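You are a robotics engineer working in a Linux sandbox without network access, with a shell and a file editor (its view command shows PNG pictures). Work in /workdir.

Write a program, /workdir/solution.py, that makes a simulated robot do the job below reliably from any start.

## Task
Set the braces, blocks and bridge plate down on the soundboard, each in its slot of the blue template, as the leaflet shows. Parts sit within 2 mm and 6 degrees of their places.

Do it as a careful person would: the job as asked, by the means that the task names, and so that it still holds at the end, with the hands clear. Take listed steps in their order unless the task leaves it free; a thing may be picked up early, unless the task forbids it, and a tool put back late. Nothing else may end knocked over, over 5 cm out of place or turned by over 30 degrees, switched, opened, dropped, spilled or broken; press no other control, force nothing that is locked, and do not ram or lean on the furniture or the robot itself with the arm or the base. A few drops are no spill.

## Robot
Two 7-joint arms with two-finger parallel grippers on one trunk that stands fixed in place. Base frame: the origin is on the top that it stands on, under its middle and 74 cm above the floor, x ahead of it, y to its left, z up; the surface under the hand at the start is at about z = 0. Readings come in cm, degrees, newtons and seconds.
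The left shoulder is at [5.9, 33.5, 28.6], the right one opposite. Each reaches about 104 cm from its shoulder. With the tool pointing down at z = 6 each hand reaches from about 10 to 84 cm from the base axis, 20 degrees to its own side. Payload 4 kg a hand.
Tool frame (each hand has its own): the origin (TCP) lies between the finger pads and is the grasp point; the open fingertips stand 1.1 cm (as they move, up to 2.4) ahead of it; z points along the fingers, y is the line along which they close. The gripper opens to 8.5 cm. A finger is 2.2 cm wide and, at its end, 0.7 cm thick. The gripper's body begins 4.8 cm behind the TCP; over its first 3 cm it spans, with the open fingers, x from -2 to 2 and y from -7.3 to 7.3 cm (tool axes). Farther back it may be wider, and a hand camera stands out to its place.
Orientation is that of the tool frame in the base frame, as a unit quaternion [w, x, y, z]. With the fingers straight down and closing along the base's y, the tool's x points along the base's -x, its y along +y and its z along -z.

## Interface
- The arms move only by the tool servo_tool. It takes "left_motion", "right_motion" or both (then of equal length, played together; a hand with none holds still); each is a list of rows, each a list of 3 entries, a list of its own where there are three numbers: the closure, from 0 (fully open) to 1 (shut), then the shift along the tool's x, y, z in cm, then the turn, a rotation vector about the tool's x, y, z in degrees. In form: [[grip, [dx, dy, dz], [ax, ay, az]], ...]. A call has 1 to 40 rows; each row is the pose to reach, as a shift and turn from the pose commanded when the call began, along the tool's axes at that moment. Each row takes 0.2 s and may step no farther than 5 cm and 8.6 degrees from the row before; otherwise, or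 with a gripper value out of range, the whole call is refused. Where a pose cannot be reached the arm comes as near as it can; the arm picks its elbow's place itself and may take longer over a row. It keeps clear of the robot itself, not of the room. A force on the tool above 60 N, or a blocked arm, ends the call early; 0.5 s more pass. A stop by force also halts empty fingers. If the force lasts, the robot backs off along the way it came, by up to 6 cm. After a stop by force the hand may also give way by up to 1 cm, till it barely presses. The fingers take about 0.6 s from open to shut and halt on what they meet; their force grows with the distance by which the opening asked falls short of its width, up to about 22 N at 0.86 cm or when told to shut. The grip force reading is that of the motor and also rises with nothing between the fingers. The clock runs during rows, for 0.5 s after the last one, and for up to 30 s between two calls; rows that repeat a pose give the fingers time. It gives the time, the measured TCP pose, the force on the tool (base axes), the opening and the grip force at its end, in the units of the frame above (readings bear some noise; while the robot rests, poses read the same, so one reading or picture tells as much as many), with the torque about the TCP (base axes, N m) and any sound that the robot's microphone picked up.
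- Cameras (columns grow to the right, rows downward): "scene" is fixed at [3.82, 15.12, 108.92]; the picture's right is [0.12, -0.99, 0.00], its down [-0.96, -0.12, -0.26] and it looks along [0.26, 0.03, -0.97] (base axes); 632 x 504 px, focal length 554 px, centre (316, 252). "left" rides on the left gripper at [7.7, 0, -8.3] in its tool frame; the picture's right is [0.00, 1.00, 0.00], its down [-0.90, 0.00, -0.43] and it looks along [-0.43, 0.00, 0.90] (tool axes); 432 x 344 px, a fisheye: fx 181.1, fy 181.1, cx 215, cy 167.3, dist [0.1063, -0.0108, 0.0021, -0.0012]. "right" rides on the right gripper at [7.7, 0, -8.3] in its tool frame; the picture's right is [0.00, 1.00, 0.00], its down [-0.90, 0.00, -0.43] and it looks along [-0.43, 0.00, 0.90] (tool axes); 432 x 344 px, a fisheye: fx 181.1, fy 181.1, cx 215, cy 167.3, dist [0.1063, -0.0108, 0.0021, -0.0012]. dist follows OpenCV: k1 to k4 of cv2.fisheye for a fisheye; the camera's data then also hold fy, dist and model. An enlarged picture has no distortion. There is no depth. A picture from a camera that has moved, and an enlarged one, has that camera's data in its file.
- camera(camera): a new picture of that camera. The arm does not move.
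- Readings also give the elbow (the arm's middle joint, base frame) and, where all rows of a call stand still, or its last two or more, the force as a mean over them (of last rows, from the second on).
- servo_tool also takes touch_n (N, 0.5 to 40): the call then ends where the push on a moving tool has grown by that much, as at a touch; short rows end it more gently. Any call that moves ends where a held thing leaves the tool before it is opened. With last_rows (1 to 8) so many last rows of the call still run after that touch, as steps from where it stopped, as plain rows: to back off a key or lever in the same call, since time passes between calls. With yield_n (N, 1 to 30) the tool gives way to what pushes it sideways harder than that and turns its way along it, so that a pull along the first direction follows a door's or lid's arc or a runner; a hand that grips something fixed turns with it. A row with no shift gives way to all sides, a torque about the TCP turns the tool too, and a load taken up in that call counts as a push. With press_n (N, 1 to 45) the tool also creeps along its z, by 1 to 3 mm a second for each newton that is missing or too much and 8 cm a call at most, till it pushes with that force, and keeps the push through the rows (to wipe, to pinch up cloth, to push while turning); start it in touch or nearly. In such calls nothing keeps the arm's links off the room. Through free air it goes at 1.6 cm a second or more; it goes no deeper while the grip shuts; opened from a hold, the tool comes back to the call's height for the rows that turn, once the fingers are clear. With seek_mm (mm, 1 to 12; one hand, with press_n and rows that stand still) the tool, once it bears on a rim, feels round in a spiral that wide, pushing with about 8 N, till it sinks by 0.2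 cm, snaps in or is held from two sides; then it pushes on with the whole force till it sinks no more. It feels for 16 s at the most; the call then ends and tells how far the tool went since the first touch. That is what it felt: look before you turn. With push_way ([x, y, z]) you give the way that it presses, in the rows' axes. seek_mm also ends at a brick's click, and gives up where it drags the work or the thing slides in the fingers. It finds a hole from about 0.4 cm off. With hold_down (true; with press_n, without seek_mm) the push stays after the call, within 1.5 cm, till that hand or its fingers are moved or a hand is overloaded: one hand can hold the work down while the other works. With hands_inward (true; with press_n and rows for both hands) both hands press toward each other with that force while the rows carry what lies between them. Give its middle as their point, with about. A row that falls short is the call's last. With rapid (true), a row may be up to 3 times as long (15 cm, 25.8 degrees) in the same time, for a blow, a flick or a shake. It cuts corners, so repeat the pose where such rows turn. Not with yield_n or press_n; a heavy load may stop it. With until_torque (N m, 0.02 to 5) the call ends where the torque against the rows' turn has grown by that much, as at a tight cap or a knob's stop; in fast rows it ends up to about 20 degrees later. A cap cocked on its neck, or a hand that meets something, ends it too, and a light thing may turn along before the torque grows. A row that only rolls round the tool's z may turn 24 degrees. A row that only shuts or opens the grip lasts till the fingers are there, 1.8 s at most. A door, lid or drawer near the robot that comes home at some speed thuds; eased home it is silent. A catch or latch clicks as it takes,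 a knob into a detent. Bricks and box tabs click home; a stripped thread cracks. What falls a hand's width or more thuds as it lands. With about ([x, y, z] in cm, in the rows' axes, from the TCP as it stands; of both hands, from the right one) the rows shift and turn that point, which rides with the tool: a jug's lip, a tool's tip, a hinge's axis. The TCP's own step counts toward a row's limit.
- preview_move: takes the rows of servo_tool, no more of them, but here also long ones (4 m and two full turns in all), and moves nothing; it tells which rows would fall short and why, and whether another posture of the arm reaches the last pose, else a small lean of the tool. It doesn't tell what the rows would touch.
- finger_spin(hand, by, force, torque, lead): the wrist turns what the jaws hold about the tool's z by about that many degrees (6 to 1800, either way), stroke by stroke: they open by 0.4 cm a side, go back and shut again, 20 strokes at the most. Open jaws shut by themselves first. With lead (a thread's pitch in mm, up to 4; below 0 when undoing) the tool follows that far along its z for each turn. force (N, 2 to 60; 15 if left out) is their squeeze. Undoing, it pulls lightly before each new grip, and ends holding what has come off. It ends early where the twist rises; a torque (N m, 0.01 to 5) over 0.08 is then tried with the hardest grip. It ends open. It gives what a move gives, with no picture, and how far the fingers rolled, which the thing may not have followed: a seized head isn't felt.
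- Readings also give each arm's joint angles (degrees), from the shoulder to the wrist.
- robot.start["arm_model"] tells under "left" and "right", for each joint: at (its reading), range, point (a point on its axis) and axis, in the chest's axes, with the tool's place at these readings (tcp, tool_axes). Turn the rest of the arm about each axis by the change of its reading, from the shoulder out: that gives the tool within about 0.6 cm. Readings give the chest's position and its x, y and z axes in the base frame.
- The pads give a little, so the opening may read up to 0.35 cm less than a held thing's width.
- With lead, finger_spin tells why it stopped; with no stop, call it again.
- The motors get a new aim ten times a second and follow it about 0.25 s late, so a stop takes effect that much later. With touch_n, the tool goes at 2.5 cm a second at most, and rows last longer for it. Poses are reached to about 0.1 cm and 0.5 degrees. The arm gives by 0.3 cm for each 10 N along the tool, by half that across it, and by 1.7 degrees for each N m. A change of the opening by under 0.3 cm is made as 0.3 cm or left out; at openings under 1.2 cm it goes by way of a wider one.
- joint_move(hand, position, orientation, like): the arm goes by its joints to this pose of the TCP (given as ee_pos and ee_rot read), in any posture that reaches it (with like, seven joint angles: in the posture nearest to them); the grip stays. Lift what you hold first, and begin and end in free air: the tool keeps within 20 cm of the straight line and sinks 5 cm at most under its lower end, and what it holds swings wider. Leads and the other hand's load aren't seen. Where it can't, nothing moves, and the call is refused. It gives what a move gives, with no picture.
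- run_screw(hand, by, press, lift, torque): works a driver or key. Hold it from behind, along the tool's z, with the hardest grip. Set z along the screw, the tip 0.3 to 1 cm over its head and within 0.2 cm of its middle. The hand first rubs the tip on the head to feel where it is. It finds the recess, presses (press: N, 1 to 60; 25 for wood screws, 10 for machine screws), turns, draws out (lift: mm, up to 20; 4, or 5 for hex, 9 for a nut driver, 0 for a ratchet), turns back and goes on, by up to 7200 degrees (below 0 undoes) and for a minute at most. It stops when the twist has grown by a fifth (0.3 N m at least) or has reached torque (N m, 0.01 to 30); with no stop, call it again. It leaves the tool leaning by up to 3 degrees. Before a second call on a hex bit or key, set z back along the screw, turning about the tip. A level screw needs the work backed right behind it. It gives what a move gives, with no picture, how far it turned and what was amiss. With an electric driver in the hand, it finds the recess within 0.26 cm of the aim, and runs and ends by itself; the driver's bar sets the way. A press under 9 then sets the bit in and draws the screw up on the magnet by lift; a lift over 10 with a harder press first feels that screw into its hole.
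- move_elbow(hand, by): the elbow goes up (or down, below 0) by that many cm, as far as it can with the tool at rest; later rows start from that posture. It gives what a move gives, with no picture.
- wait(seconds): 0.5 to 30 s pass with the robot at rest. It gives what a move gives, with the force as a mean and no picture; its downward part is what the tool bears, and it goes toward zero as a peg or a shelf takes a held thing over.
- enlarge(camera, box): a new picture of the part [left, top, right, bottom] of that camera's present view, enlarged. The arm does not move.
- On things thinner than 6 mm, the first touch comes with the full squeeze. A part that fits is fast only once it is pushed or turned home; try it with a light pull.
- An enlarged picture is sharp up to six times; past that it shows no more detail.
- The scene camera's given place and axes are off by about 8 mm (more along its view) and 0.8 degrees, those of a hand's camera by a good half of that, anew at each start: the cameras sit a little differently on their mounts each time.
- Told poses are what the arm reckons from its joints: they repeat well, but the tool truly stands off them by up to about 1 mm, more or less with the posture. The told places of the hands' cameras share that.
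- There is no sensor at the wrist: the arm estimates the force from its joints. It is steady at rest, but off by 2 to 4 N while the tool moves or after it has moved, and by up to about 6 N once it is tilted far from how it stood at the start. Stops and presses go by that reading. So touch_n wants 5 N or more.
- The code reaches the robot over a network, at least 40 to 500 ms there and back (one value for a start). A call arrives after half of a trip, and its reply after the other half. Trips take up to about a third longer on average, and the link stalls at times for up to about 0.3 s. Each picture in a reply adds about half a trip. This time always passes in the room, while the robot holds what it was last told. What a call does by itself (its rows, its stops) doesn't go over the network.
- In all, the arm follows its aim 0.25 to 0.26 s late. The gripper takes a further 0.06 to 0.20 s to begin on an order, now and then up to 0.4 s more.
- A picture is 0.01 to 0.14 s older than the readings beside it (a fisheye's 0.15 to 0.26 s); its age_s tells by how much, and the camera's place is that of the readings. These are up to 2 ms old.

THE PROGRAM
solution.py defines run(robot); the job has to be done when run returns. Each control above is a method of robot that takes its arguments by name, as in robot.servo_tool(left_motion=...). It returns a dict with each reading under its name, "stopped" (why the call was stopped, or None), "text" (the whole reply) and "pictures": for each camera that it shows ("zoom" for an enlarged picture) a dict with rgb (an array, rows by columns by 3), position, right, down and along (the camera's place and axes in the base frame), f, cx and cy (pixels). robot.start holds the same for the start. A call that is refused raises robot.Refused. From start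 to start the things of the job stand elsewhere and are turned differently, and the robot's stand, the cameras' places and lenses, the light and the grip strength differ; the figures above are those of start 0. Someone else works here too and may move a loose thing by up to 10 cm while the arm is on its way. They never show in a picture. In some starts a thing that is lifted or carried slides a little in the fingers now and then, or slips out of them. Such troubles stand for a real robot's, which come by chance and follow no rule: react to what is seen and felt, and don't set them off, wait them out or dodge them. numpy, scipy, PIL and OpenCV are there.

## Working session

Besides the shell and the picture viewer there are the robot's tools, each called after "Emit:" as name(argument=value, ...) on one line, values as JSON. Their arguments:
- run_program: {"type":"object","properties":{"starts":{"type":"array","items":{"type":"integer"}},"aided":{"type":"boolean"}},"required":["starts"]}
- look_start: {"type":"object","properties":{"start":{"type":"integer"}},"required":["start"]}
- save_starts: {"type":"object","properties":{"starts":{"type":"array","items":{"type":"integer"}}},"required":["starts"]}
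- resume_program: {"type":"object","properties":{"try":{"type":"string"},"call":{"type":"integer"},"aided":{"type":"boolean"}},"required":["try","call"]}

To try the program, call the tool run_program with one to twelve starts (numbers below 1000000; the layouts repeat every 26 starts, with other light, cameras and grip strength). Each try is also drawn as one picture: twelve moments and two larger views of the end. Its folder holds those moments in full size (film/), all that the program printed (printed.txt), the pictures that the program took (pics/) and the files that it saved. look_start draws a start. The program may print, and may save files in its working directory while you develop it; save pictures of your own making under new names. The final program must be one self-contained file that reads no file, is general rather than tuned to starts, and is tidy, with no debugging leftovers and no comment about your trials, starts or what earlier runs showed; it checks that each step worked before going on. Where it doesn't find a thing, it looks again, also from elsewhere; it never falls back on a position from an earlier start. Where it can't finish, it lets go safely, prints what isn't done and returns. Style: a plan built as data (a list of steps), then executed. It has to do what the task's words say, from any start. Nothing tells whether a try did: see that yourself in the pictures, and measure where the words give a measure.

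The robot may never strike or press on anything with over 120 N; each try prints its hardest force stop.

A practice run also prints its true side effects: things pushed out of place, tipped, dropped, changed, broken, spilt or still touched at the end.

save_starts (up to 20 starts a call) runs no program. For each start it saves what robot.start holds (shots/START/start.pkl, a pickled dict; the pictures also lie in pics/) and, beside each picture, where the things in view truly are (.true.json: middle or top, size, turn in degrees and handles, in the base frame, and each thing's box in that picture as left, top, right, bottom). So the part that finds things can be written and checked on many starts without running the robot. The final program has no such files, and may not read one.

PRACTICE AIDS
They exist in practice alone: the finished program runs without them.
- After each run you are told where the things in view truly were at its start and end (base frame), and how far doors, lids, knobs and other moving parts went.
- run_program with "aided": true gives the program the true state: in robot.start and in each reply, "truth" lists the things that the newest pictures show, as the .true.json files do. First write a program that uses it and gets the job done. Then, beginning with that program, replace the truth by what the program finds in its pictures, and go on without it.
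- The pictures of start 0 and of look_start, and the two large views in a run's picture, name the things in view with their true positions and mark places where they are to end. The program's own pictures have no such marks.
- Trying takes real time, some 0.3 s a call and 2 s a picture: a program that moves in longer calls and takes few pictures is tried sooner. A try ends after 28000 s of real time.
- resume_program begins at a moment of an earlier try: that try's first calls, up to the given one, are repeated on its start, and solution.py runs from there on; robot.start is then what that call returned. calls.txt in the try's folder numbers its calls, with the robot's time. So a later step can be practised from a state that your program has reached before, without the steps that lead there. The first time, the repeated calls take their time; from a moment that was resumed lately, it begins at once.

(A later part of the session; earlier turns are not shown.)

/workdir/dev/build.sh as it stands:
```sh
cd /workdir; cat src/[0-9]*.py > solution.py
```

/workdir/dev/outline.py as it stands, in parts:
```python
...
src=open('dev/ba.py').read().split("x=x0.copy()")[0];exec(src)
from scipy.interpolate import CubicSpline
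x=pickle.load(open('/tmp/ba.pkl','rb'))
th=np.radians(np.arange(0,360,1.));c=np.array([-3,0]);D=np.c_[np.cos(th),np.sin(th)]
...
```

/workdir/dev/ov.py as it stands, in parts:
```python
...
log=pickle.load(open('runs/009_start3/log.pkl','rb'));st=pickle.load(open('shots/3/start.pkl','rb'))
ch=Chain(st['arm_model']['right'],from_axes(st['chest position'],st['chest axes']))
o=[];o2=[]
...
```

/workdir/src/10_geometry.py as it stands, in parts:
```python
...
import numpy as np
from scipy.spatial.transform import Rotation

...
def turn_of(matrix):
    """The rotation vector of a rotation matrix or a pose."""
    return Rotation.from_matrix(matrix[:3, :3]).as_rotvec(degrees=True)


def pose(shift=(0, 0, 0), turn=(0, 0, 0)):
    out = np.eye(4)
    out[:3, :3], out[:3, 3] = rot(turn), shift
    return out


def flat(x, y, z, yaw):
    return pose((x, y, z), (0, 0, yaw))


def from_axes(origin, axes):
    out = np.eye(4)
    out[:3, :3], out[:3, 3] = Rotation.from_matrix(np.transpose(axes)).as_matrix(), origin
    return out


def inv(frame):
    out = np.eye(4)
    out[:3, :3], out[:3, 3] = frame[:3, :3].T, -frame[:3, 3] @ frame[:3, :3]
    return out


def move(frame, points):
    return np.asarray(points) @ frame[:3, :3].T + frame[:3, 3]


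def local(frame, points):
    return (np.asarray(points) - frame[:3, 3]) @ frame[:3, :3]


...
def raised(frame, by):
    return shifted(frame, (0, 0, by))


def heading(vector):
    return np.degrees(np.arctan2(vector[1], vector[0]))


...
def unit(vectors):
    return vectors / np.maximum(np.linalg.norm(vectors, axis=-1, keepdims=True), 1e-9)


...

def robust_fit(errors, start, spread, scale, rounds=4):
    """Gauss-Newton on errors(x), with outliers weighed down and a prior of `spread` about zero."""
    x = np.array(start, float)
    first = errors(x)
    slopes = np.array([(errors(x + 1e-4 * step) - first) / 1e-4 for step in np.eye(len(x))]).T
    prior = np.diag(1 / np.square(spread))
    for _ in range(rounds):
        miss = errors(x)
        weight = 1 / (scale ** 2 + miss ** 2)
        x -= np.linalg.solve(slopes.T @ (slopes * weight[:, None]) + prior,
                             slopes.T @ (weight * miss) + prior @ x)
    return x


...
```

View /tmp/a.png

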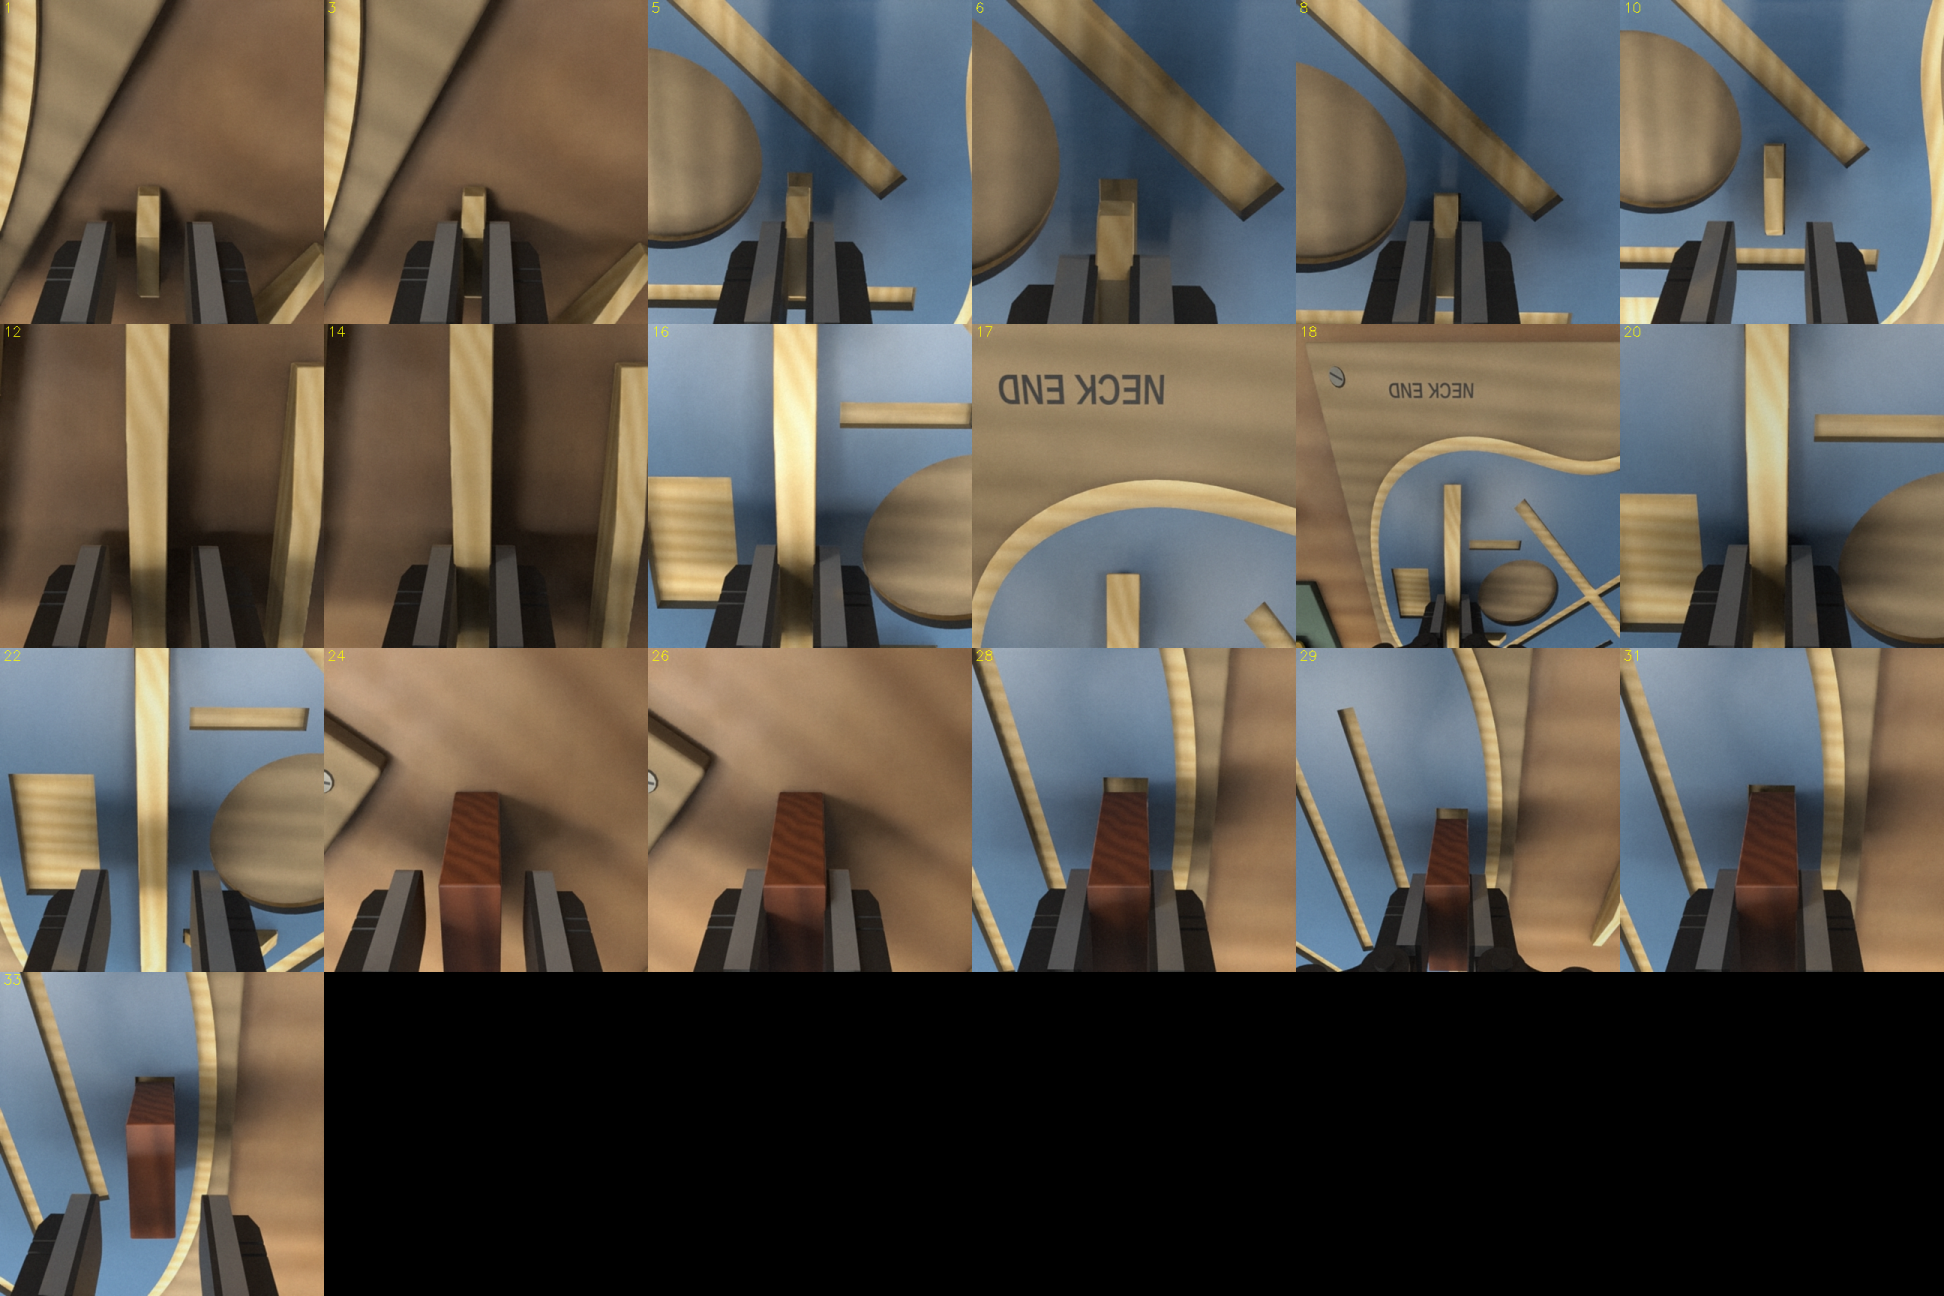

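```bash
cd /workdir; python3 - <<'E'
s=open('src/10_geometry.py').read()
s=s.replace("from scipy.spatial.transform import Rotation","from scipy.interpolate import CubicSpline\nfrom scipy.spatial.transform import Rotation")
s=s.replace('''def heading(vector):''','''def between(a, b, share):
    """The pose that far along the straight way from a to b."""
    step = inv(a) @ b
    return a @ pose(step[:3, 3] * share, turn_of(step) * share)


def heading(vector):''')
s=s.replace('''def robust_fit(''','''def along_sides(polygon, spacing, margin):
    """Points on the sides of a closed polygon, clear of its corners, and the sides' directions."""
    points, ways = [], []
    for a, b in zip(polygon, np.roll(polygon, -1, axis=0)):
        length = np.linalg.norm(b - a)
        if length > 2 * margin:
            runs = np.linspace(margin, length - margin, max(3, int(length / spacing)))
            points += [a + unit(b - a) * run for run in runs]
            ways += [unit(b - a)] * len(runs)
    return np.array(points), np.array(ways)


def robust_fit(''')
open('src/10_geometry.py','w').write(s)
E
cat > src/20_model.py <<'E'


# ---------------------------------------------------------------- the parts and the template

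TEMPLATE_TOP = 1.85
SLOT_DEPTH = 0.4
SLOT_PLAY = 0.05
NOTCH_X = 2.26
REST_SIZE = (4.4, 3.2, 0.8)


@dataclass(eq=False)
class Shape:
    """A kind of part. Its frame lies in the middle of the underside, with x along it and z up."""
    name: str
    corners: np.ndarray      # the first four go round the underside
    pale: bool               # spruce, or else a dark wood
    tip_height: float        # where the fingertips take it, over the underside
    reversible: bool = True  # fits its slot either way round
    notch_z: float = 0       # the height of the middle of its notch, which lies at NOTCH_X

    @property
    def size(self):
        return np.ptp(self.corners, axis=0)


def rectangle(length, width, z):
    return np.array([(x * length / 2, y * width / 2, z) for x, y in ((-1, -1), (1, -1), (1, 1), (-1, 1))])


def cuboid(length, width, height):
    return np.vstack([rectangle(length, width, 0), rectangle(length, width, height)])


def brace(name, length, width, height, notch_z=0):
    ridge = rectangle(length - 2 * min(0.22 * length, 3.5), width, height)
    return Shape(name, np.vstack([cuboid(length, width, 0.6), ridge]), True, 0.6, not notch_z, notch_z)


PLATE = Shape("bridge plate", np.array([(x, y, z) for z in (0, 0.5) for x, y in
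                                        ((-2.8, -1.2), (2.8, -1.2), (5.2, 1.2), (-5.2, 1.2))]),
              pale=False, tip_height=0.22, reversible=False)
SHORT_BRACE = brace("short brace", 3.4, 0.6, 1.3)
WIDE_BRACE = brace("wide cross brace", 23.8, 0.9, 1.5, notch_z=1.1)
SLIM_BRACE = brace("slim cross brace", 23.8, 0.7, 1.5, notch_z=0.35)
LONG_TONE_BAR = brace("long tone bar", 13.26, 0.6, 1.4)
SHORT_TONE_BAR = brace("short tone bar", 10.0, 0.6, 1.4)
TRANSVERSE_BAR = brace("transverse bar", 15.6, 0.9, 1.7)
TAIL_BLOCK = Shape("tail block", cuboid(3.8, 1.4, 5), pale=False, tip_height=2.2)
NECK_BLOCK = Shape("neck block", cuboid(4.6, 2.6, 5), pale=False, tip_height=2.2)


@dataclass(eq=False)
class Step:
    """A part and its slot. The template's frame lies on top at the crossing, x toward the neck."""
    shape: Shape
    x: float
    y: float
    yaw: float

    @property
    def seat(self):
        return flat(self.x, self.y, -SLOT_DEPTH, self.yaw)

    @property
    def rim(self):
        corners = self.shape.corners[:4]
        ahead, behind = (unit(np.roll(corners, by, axis=0) - corners) for by in (-1, 1))
        outward = -(ahead + behind) / np.cross(ahead, behind)[:, 2:]
        return move(raised(self.seat, SLOT_DEPTH), corners + SLOT_PLAY * outward)


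# In the order of the leaflet.
PLAN = [
    Step(PLATE, -5.407, 0, 90),
    Step(SHORT_BRACE, 8.06, 4.16, 0),
    Step(SHORT_BRACE, 8.06, -4.16, 0),
    Step(SHORT_BRACE, -2.024, 5.99, 45),
    Step(SHORT_BRACE, -4.726, 8.694, 45),
    Step(SHORT_BRACE, -2.024, -5.99, -45),
    Step(SHORT_BRACE, -4.726, -8.694, -45),
    Step(WIDE_BRACE, -1.6, -1.6, 45),
    Step(SLIM_BRACE, -1.6, 1.6, -45),
    Step(LONG_TONE_BAR, -9.71, 0.5, 101.31),
    Step(SHORT_TONE_BAR, -12.51, -1.3, 101.53),
    Step(TRANSVERSE_BAR, 10.915, 0, 90),
    Step(TAIL_BLOCK, -15.815, 0, 90),
    Step(NECK_BLOCK, 14.12, 0, 90),
]

BOARD_FOOT, BOARD_SIZE = pose((-0.5, 0, -TEMPLATE_TOP)), (36.8, 28.2, TEMPLATE_TOP)
HALF_OUTLINE = [(16.2, 0), (16.0, 3.6), (15.05, 7.1), (12.04, 9.21), (8.78, 9.46), (5.41, 8.73), (2.16, 8.47), (-1.09, 9.73), (-4.02, 11.44), (-7.19, 12.49), (-10.59, 12.39), (-13.7, 10.95), (-15.73, 8.47), (-17.06, 5.04), (-17.25, 0)]


def template_outline():
    """Clockwise, so that the blue lies to the right of it, as of the slots' rims."""
    knots = [(x, -y, 0) for x, y in HALF_OUTLINE] + [(x, y, 0) for x, y in HALF_OUTLINE[-2::-1]]
    curve = CubicSpline(np.linspace(0, 1, len(knots)), knots, bc_type="periodic")
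    return curve(np.linspace(0, 1, 240, endpoint=False))


OUTLINE = template_outline()
SOUNDHOLE = np.array([move(flat(5.91, 0, 0, angle), (3.1, 0, 0)) for angle in range(0, 360, 8)])


def template_edges():
    """Points on the edges of the blue, and the edges' directions."""
    runs = [along_sides(step.rim, 0.3, 0.18) for step in PLAN]
    runs += [(curve, unit(np.roll(curve, -1, axis=0) - np.roll(curve, 1, axis=0)))
             for curve in (OUTLINE, SOUNDHOLE)]
    points, ways = (np.vstack(column) for column in zip(*runs))
    off_crossing = np.linalg.norm(points, axis=1) > 0.9
    return points[off_crossing], ways[off_crossing]


TEMPLATE_EDGES = template_edges()


@dataclass(eq=False)
class Part:
    shape: Shape
    frame: np.ndarray
    facing_known: bool = False

    @property
    def corners(self):
        return move(self.frame, self.shape.corners)

    @property
    def middle(self):
        return move(self.frame, (0, 0, self.shape.size[2] / 2))
E
cat > src/40_vision.py <<'E'


# ---------------------------------------------------------------- pictures

TABLE_COLOUR = np.array([150, 105, 70], np.float32)


def told_pose(picture):
    return from_axes(picture["position"], [picture["right"], picture["down"], picture["along"]])


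class Camera:
    """How a camera truly sits against its told pose, and its colour cast."""

    def __init__(self, picture):
        self.offset = np.eye(4)
        rgb = cv2.blur(picture["rgb"], (5, 5)).reshape(-1, 3).astype(np.float32)
        red, green, blue = rgb.T
        wood = rgb[(red > 60) & (red < 245) & (red > 1.35 * blue) & (red > 1.15 * green)]
        cast = np.median(wood / wood[:, 1:2], axis=0) if len(wood) > 200 else TABLE_COLOUR / TABLE_COLOUR[1]
        self.gains = TABLE_COLOUR / TABLE_COLOUR[1] / cast


class View:
    """A picture, with its colour cast taken out."""

    def __init__(self, picture, camera):
        self.picture, self.camera, self.told = picture, camera, told_pose(picture)
        self.rgb = cv2.GaussianBlur(picture["rgb"] * camera.gains, (0, 0), 0.6)

    @property
    def eye(self):
        return self.told @ self.camera.offset

    def pixels(self, rays):
        """Where points in the camera's frame show."""
        lens = self.picture
        if lens.get("model") == "fisheye":
            side = np.linalg.norm(rays[..., :2], axis=-1, keepdims=True) + 1e-9
            angle = np.arctan2(side, rays[..., 2:])
            offsets = rays[..., :2] / side * angle * np.polyval([*lens["dist"][::-1], 1], angle ** 2)
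        else:
            offsets = rays[..., :2] / np.maximum(rays[..., 2:], 1e-3)
        return offsets * lens["f"] + (lens["cx"], lens["cy"])

    def project(self, points):
        return self.pixels(local(self.eye, points))

    def holds(self, pixels):
        return ((pixels > 1) & (pixels < np.subtract(self.rgb.shape[1::-1], 2))).all(axis=-1)

    def colours(self, pixels):
        """The colours at a 2D array of pixels; black outside the picture."""
        return cv2.remap(self.rgb, pixels.clip(-9, 9999).astype(np.float32), None, cv2.INTER_LINEAR)


def is_blue(rgb):
    return (rgb[..., 2] > 1.2 * rgb[..., 0] + 3) & (rgb[..., 1] > rgb[..., 0])


def is_wood(rgb):
    return rgb[..., 0] > 1.4 * rgb[..., 2] + 6


def blueness(rgb):
    """About zero on all woods."""
    return rgb[..., 2] - 0.55 * rgb[..., 0]


def paleness(rgb):
    """Zero on the table, also in shade or glare; above on spruce, below on the dark woods."""
    return rgb @ np.float32((-0.44, 1, -0.56)) / (rgb.mean(axis=-1) + 10)


def floor_grid(cell, z=0.0):
    """Points on a level plane over all of the table that can be reached; x by rows, y by columns."""
    x, y = np.meshgrid(np.arange(-25, 95, cell), np.arange(-75, 110, cell), indexing="ij")
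    return np.dstack([x, y, np.full_like(x, z)])


@dataclass
class Edges:
    """Points of a model, and where across its edges a view shows them."""
    view: View
    points: np.ndarray
    pixels: np.ndarray
    normals: np.ndarray  # in cm a pixel

    def errors(self, frame, eye):
        return ((self.view.pixels(local(eye, move(frame, self.points))) - self.pixels) * self.normals).sum(axis=1)


def trace(view, frame, points, ways, reach, tone, accept):
    """Looks for edges within `reach`: the tone steps up to the right of their ways.

    accept(inner, outer) judges the colours on both sides.
    """
    spots = move(frame, points)
    pixels = view.project(spots)
    along = unit(view.project(move(frame, points + 0.01 * ways)) - pixels)
    across = along[:, ::-1] * (-1, 1)
    scale = view.picture["f"] / np.maximum(local(view.eye, spots)[:, 2], 1)
    steps = np.linspace(-1, 1, 33)
    spans = np.maximum(reach * scale, 3.5)
    lines = pixels[:, None] + (across * spans[:, None])[:, None] * steps[:, None]
    colours = np.mean([view.colours(lines + along[:, None] * side) for side in (-1, 0, 1)], axis=0)
    tones = tone(colours)
    rise = tones - (tones[:, :5].mean(axis=1) + tones[:, -5:].mean(axis=1))[:, None] / 2
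    last = np.minimum(32 - np.argmax(rise[:, ::-1] < 0, axis=1), 31)
    low, high = (rise[np.arange(len(rise)), last + by] for by in (0, 1))
    found = steps[last] - low / np.maximum(high - low, 1e-6) / 16
    good = (view.holds(lines).all(axis=1) & (abs(found) < 0.75)
            & accept(colours[:, :5].mean(axis=1), colours[:, -5:].mean(axis=1)))
    return Edges(view, points[good], (pixels + across * (found * spans)[:, None])[good],
                 (across / scale[:, None])[good])


def wood_on_blue(inner, outer):
    return is_blue(outer) & (blueness(inner) < 0.3 * blueness(outer))


def uncovered(view, spots, solids):
    """Which spots none of the convex solids, given by their corners, comes near in the picture."""
    mask = np.zeros(view.rgb.shape[:2], np.uint8)
    for corners in solids:
        if local(view.eye, corners)[:, 2].min() > 0.5:
            cv2.fillConvexPoly(mask, cv2.convexHull(view.project(corners).round().astype(np.int32)), 1)
    return cv2.remap(cv2.dilate(mask, None, iterations=4), view.project(spots)[None].astype(np.float32),
                     None, cv2.INTER_NEAREST)[0] == 0


# ---------------------------------------------------------------- seeing the template

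def spot_template(views):
    """The template's rough pose, from the pattern of blue and wood; None where no view shows it."""
    cell, half = 0.4, 56
    grid = floor_grid(cell, TEMPLATE_TOP)
    pattern = np.zeros((2 * half + 1, 2 * half + 1), np.float32)
    cells = [(curve[:, 1::-1] / cell + half).round().astype(np.int32)
             for curve in [OUTLINE * 1.1, OUTLINE, SOUNDHOLE] + [step.rim for step in PLAN]]
    for index, polygon in enumerate(cells):
        cv2.fillPoly(pattern, [polygon], 1 if index == 1 else -2)
    pattern /= abs(pattern).sum()
    best = 0.3, None
    for view in views:
        colours = view.colours(view.project(grid))
        seen = is_blue(colours).astype(np.float32) - is_wood(colours)
        for yaw in range(0, 360, 3):
            turned = cv2.warpAffine(pattern, cv2.getRotationMatrix2D((half, half), yaw, 1), pattern.shape)
            _, score, _, (column, row) = cv2.minMaxLoc(cv2.matchTemplate(seen, turned, cv2.TM_CCORR))
            if score > best[0]:
                best = score, flat(*grid[row + half, column + half], yaw)
    return best[1]


def trace_template(view, template, reach, solids):
    points, ways = TEMPLATE_EDGES
    free = uncovered(view, move(template, points), solids)
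    return trace(view, template, points[free], ways[free], reach, blueness, wood_on_blue) if free.any() else None


def calibrate(views, template, solids):
    """Fits the camera's offset and the template's pose to views from several sides.

    Returns that pose, or None where the views do not agree.
    """
    camera = views[0].camera
    spread = np.r_[[0.4] * 3, [0.5] * 3, 2, 2, 4, ([0.04] * 3 + [0.08] * 3) * len(views)]
    x = np.zeros(len(spread))

    def frames(x):
        return [pose(own[:3]) @ template @ flat(x[6], x[7], 0, x[8]) @ pose(turn=own[3:])
                for own in x[9:].reshape(-1, 6)]

    def errors(x):
        return np.concatenate([edges.errors(frame, edges.view.told @ pose(x[:3], x[3:6]))
                               for edges, frame in zip(traced, frames(x))])

    for reach in (1.2, 0.8, 0.5, 0.3, 0.25):
        camera.offset = pose(x[:3], x[3:6])
        traced = [trace_template(view, frame, reach, solids) for view, frame in zip(views, frames(x))]
        x = robust_fit(errors, x, spread, reach / 10)
    camera.offset = pose(x[:3], x[3:6])
    agree = np.median(abs(errors(x))) < 0.03 and min(len(edges.points) for edges in traced) > 80
    return template @ flat(x[6], x[7], 0, x[8]) if agree else None
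E
sh dev/build.sh; cat > /tmp/t.py <<'E'
import pickle,sys,time
sys.path.insert(0,'/workdir')
from solution import *
np.set_printoptions(precision=2,suppress=True,linewidth=200)
B={}
for s in range(26):
    st=pickle.load(open(f'shots/{s}/start.pkl','rb'));o=[]
    t=time.time()
    for h in('left','right','scene'):
        p=st['pictures'][h];c=Camera(p);v=View(p,c)
        T=spot_template([v])
        o+=[c.gains,None if T is None else np.r_[T[:2,3],heading(T[:2,0])]]
        if h=='right':B[s]=T
    print(s,*o,round(time.time()-t,1))
pickle.dump(B,open('dev/boards.pkl','wb'))
E
python3 /tmp/t.py
```

```text
0 [1.11 1.   0.9 ] [ 36.2  -1.8 -90. ] [1.12 1.   0.94] [ 35.4  -1.4 -90. ] [1.14 1.   0.91] [ 36.6  -2.2 -90. ] 0.6
1 [1.1 1.  0.9] [ 35.8 -12.2 -90. ] [1.12 1.   0.88] [ 35.8 -11.8 -90. ] [1.12 1.   0.89] [ 34.6 -10.2 -90. ] 0.5
2 [1.18 1.   0.84] [ 21.   24.2 -90. ] [1.13 1.   0.88] [ 20.2  24.2 -90. ] [1.09 1.   0.94] [ 21.4  21.4 -90. ] 0.6
3 [1.13 1.   0.87] [ 35.8 -11.8 -90. ] [1.12 1.   0.89] [ 35.8 -11.  -90. ] [1.14 1.   0.87] [ 34.6  -9.8 -90. ] 0.6
4 [1.13 1.   0.89] [ 35.   29.4 -90. ] [1.07 1.   0.95] [ 36.2  28.6 -90. ] [1.08 1.   0.93] [ 35.8  29.  -90. ] 0.6
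5 [1.13 1.   0.89] [ 35.4 -10.2 -90. ] [1.13 1.   0.89] [ 35. -11. -90.] [1.11 1.   0.88] [ 36.6  -9.8 -90. ] 0.5
6 [1.14 1.   0.9 ] [ 35.8 -11.  -90. ] [1.08 1.   0.94] [ 35.4 -11.  -90. ] [1.01 1.   0.99] None 0.5
7 [1.13 1.   0.86] [ 35.4 -11.8 -90. ] [1.08 1.   0.91] [ 36.2 -10.6 -90. ] [1.15 1.   0.87] [ 37. -13. -90.] 0.6
8 [1.12 1.   0.88] [ 35.4  -1.4 -90. ] [1.07 1.   0.92] [ 35.4  -1.  -90. ] [1.1  1.   0.89] [ 37.4  -1.4 -90. ] 0.6
9 [1.07 1.   0.89] [ 35.8 -11.  -90. ] [1.1  1.   0.89] [ 35.8 -11.  -90. ] [1.07 1.   0.92] [ 33.4 -12.2 -90. ] 0.6
10 [1.07 1.   0.89] [ 35.4 -11.4 -90. ] [1.13 1.   0.89] [ 35.8 -11.4 -90. ] [0.98 1.   0.97] [ 33.4 -14.2 -90. ] 0.6
11 [1.1  1.   0.87] [ 35. -11. -90.] [1.09 1.   0.89] [ 35.4 -11.4 -90. ] [1.03 1.   0.95] [ 37.8 -11.4 -90. ] 0.6
12 [1.15 1.   0.82] [ 36.2 -11.8 -90. ] [1.09 1.   0.87] [ 35.8 -11.4 -90. ] [1.13 1.   0.85] [ 37.   -9.4 -90. ] 0.6
13 [1.18 1.   0.83] [ 35. -11. -90.] [1.14 1.   0.87] [ 35.4 -11.8 -90. ] [1.11 1.   0.89] [ 35.8 -10.6 -90. ] 0.6
14 [1.13 1.   0.85] [ 35.4  -0.2 -90. ] [1.13 1.   0.86] [ 35.8  -1.8 -90. ] [1.12 1.   0.86] [ 35.4   0.2 -90. ] 0.6
15 [1.13 1.   0.87] None [1.16 1.   0.89] [ 35.8  -1.4 -90. ] [1.14 1.   0.88] [ 36.2  -3.  -90. ] 0.6
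16 [1.15 1.   0.88] [ 35.8 -11.  -90. ] [1.1  1.   0.93] [ 35.4 -11.4 -90. ] [1.12 1.   0.91] None 0.6
17 [1.17 1.   0.85] [ 35.8  -1.4 -90. ] [1.13 1.   0.91] [ 35.8  -1.4 -90. ] [1.07 1.   1.11] None 0.6
18 [1.07 1.   0.9 ] [ 35.4 -11.  -90. ] [1.12 1.   0.89] [ 35.8 -11.  -90. ] [1.06 1.   0.96] [ 34.6 -13.4 -90. ] 0.6
19 [1.13 1.   0.83] [ 35.  -12.6 -90. ] [1.11 1.   0.9 ] [ 35.8 -11.4 -90. ] [1.05 1.   0.94] [ 37.  -10.6 -90. ] 0.6
20 [1.17 1.   0.87] [ 35.8 -11.4 -90. ] [1.11 1.   0.9 ] [ 36.2 -11.4 -90. ] [1.13 1.   0.89] [ 36.6 -11.4 -90. ] 0.6
21 [1.14 1.   0.88] [ 35.4  -1.  -90. ] [1.11 1.   0.91] [ 35.8  -1.8 -90. ] [1.11 1.   0.93] [ 33.8  -1.8 -90. ] 0.5
22 [1.09 1.   0.87] [ 36.2 -12.2 -90. ] [1.09 1.   0.88] [ 35.8 -10.6 -90. ] [1.06 1.   0.94] [ 35.8 -13.4 -90. ] 0.6
23 [1.1  1.   0.87] [ 35.4  -1.4 -90. ] [1.12 1.   0.9 ] [ 35.8  -1.8 -90. ] [1.12 1.   0.9 ] [ 36.2   0.6 -90. ] 0.6
24 [1.16 1.   0.84] [ 35.4 -11.4 -90. ] [1.14 1.   0.89] [ 35.8 -11.4 -90. ] [1.11 1.   0.92] [ 32.6 -13.4 -90. ] 0.6
25 [1.16 1.   0.86] [ 35.8 -11.  -90. ] [1.12 1.   0.9 ] [ 35.4 -11.  -90. ] [1.1  1.   0.92] None 0.6
```

```bash
cd /workdir; cat > /tmp/t.py <<'E'
import pickle,sys,time
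sys.path.insert(0,'/workdir')
from solution import *
np.set_printoptions(precision=2,suppress=True,linewidth=220)
B=pickle.load(open('dev/boards.pkl','rb'))
for s in range(26):
    st=pickle.load(open(f'shots/{s}/start.pkl','rb'))
    for h in('right','left'):
        p=st['pictures'][h];c=Camera(p);c.gains=np.ones(3,'f4');v=View(p,c);T=B[s]
        def col(u0,u1,v0,v1,z=0,q=None):
            U,V=np.meshgrid(np.linspace(u0,u1,30),np.linspace(v0,v1,30));P=move(T,np.dstack([U,V,U*0+z]));k=v.colours(v.project(P)).reshape(-1,3);k=k[k.sum(1)>20]
            if len(k)<20:return np.zeros(3)
            if q:k=k[k.sum(1)>=np.quantile(k.sum(1),q)]
            m=np.median(k,0);return np.r_[m[1],m[0]/m[1],m[2]/m[1]]
        if s%2==0:print(s,h[0],'table',col(-45,-20,-15,15,-1.85),'front',col(-15,15,-24,-16,-1.85),'board',col(3,15,11,13,-.6),'spruce',col(-6,-5,-2,2),'blue',col(-15,-13.5,-5,5),'paper',col(-20,5,24,32,-1.85,.8))
E
python3 /tmp/t.py
```

```text
0 r table [105.07   1.31   0.7 ] front [125.97   1.27   0.72] board [154.25   1.16   0.76] spruce [175.92   1.16   0.71] blue [130.14   0.88   1.12] paper [227.06   1.01   0.96]
0 l table [141.25   1.28   0.75] front [154.92   1.28   0.73] board [184.18   1.17   0.76] spruce [217.55   1.13   0.73] blue [136.79   0.84   1.19] paper [253.76   1.     0.99]
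2 r table [83.43  1.28  0.69] front [0. 0. 0.] board [117.8    1.15   0.79] spruce [178.65   1.15   0.72] blue [90.6   0.72  1.31] paper [208.43   1.01   0.96]
2 l table [95.07  1.2   0.81] front [104.82   1.21   0.8 ] board [123.21   1.1    0.82] spruce [182.03   1.09   0.77] blue [96.89  0.73  1.33] paper [117.37   1.     0.95]
4 r table [97.88  1.37  0.67] front [109.03   1.36   0.7 ] board [131.67   1.2    0.74] spruce [183.81   1.21   0.69] blue [98.96  0.79  1.23] paper [217.89   1.06   0.92]
4 l table [100.73   1.28   0.73] front [115.07   1.26   0.76] board [33.25  1.1   0.91] spruce [170.07   1.1    0.8 ] blue [33.64  1.01  1.03] paper [206.43   1.01   0.95]
6 r table [97.01  1.35  0.7 ] front [119.62   1.31   0.73] board [140.24   1.19   0.75] spruce [183.9    1.19   0.7 ] blue [128.25   0.94   1.09] paper [217.89   1.05   0.93]
6 l table [131.82   1.24   0.72] front [157.62   1.26   0.72] board [188.62   1.15   0.77] spruce [238.48   1.06   0.74] blue [139.74   0.81   1.16] paper [249.05   1.01   0.96]
8 r table [88.03  1.36  0.71] front [105.14   1.32   0.74] board [123.79   1.2    0.76] spruce [152.19   1.21   0.72] blue [111.42   0.93   1.11] paper [198.4    1.04   0.95]
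8 l table [115.31   1.28   0.76] front [126.75   1.28   0.74] board [159.49   1.17   0.79] spruce [189.71   1.12   0.77] blue [117.21   0.78   1.24] paper [234.17   1.     0.97]
10 r table [102.31   1.29   0.74] front [121.4    1.25   0.78] board [144.37   1.14   0.8 ] spruce [178.38   1.14   0.75] blue [131.16   0.87   1.13] paper [228.19   0.99   0.99]
10 l table [100.78   1.35   0.73] front [121.47   1.32   0.74] board [143.8    1.22   0.77] spruce [163.97   1.19   0.74] blue [104.22   0.84   1.2 ] paper [203.66   1.06   0.94]
12 r table [91.3   1.32  0.76] front [104.43   1.3    0.78] board [127.09   1.18   0.8 ] spruce [164.78   1.18   0.76] blue [111.32   0.91   1.21] paper [201.75   1.04   0.98]
12 l table [106.73   1.26   0.79] front [126.87   1.24   0.8 ] board [146.67   1.12   0.84] spruce [191.83   1.12   0.8 ] blue [104.21   0.76   1.34] paper [93.02  1.06  1.02]
14 r table [106.42   1.29   0.77] front [134.39   1.23   0.81] board [159.11   1.13   0.83] spruce [199.18   1.13   0.77] blue [143.39   0.86   1.18] paper [253.05   1.     1.  ]
14 l table [101.18   1.29   0.78] front [122.65   1.26   0.77] board [145.54   1.15   0.82] spruce [94.77  0.81  1.19] blue [106.92   0.79   1.21] paper [212.98   1.02   0.99]
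16 r table [136.1    1.31   0.7 ] front [170.81   1.28   0.74] board [190.16   1.18   0.77] spruce [239.49   1.06   0.73] blue [161.53   0.91   1.14] paper [254.68   1.     0.99]
16 l table [156.89   1.24   0.76] front [180.27   1.26   0.76] board [210.89   1.14   0.79] spruce [245.25   1.02   0.79] blue [161.64   0.84   1.18] paper [253.77   1.     0.99]
18 r table [128.26   1.31   0.74] front [159.46   1.26   0.77] board [172.37   1.17   0.79] spruce [230.16   1.11   0.74] blue [154.68   0.9    1.16] paper [254.18   1.     0.99]
18 l table [130.43   1.36   0.72] front [161.06   1.33   0.74] board [179.5    1.23   0.77] spruce [229.33   1.1    0.75] blue [136.64   0.83   1.18] paper [152.86   1.1    0.91]
20 r table [96.42  1.31  0.72] front [120.59   1.28   0.76] board [136.03   1.17   0.78] spruce [172.67   1.17   0.72] blue [122.67   0.9    1.12] paper [214.71   1.03   0.96]
20 l table [95.96  1.21  0.79] front [110.23   1.21   0.77] board [128.94   1.1    0.8 ] spruce [163.84   1.1    0.76] blue [105.6    0.78   1.23] paper [200.87   0.98   0.98]
22 r table [98.2   1.32  0.75] front [118.98   1.29   0.78] board [138.58   1.18   0.8 ] spruce [182.48   1.18   0.75] blue [118.43   0.88   1.24] paper [232.65   1.03   0.98]
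22 l table [97.07  1.34  0.76] front [121.12   1.31   0.76] board [140.84   1.18   0.8 ] spruce [110.45   0.91   1.16] blue [107.08   0.8    1.24] paper [194.48   1.06   0.96]
24 r table [114.38   1.26   0.75] front [135.04   1.24   0.78] board [165.22   1.14   0.81] spruce [204.78   1.11   0.76] blue [134.62   0.9    1.21] paper [241.36   1.01   0.99]
24 l table [152.69   1.21   0.78] front [179.4    1.23   0.8 ] board [207.49   1.12   0.82] spruce [253.23   1.     0.82] blue [156.15   0.78   1.25] paper [254.34   1.     1.  ]
```

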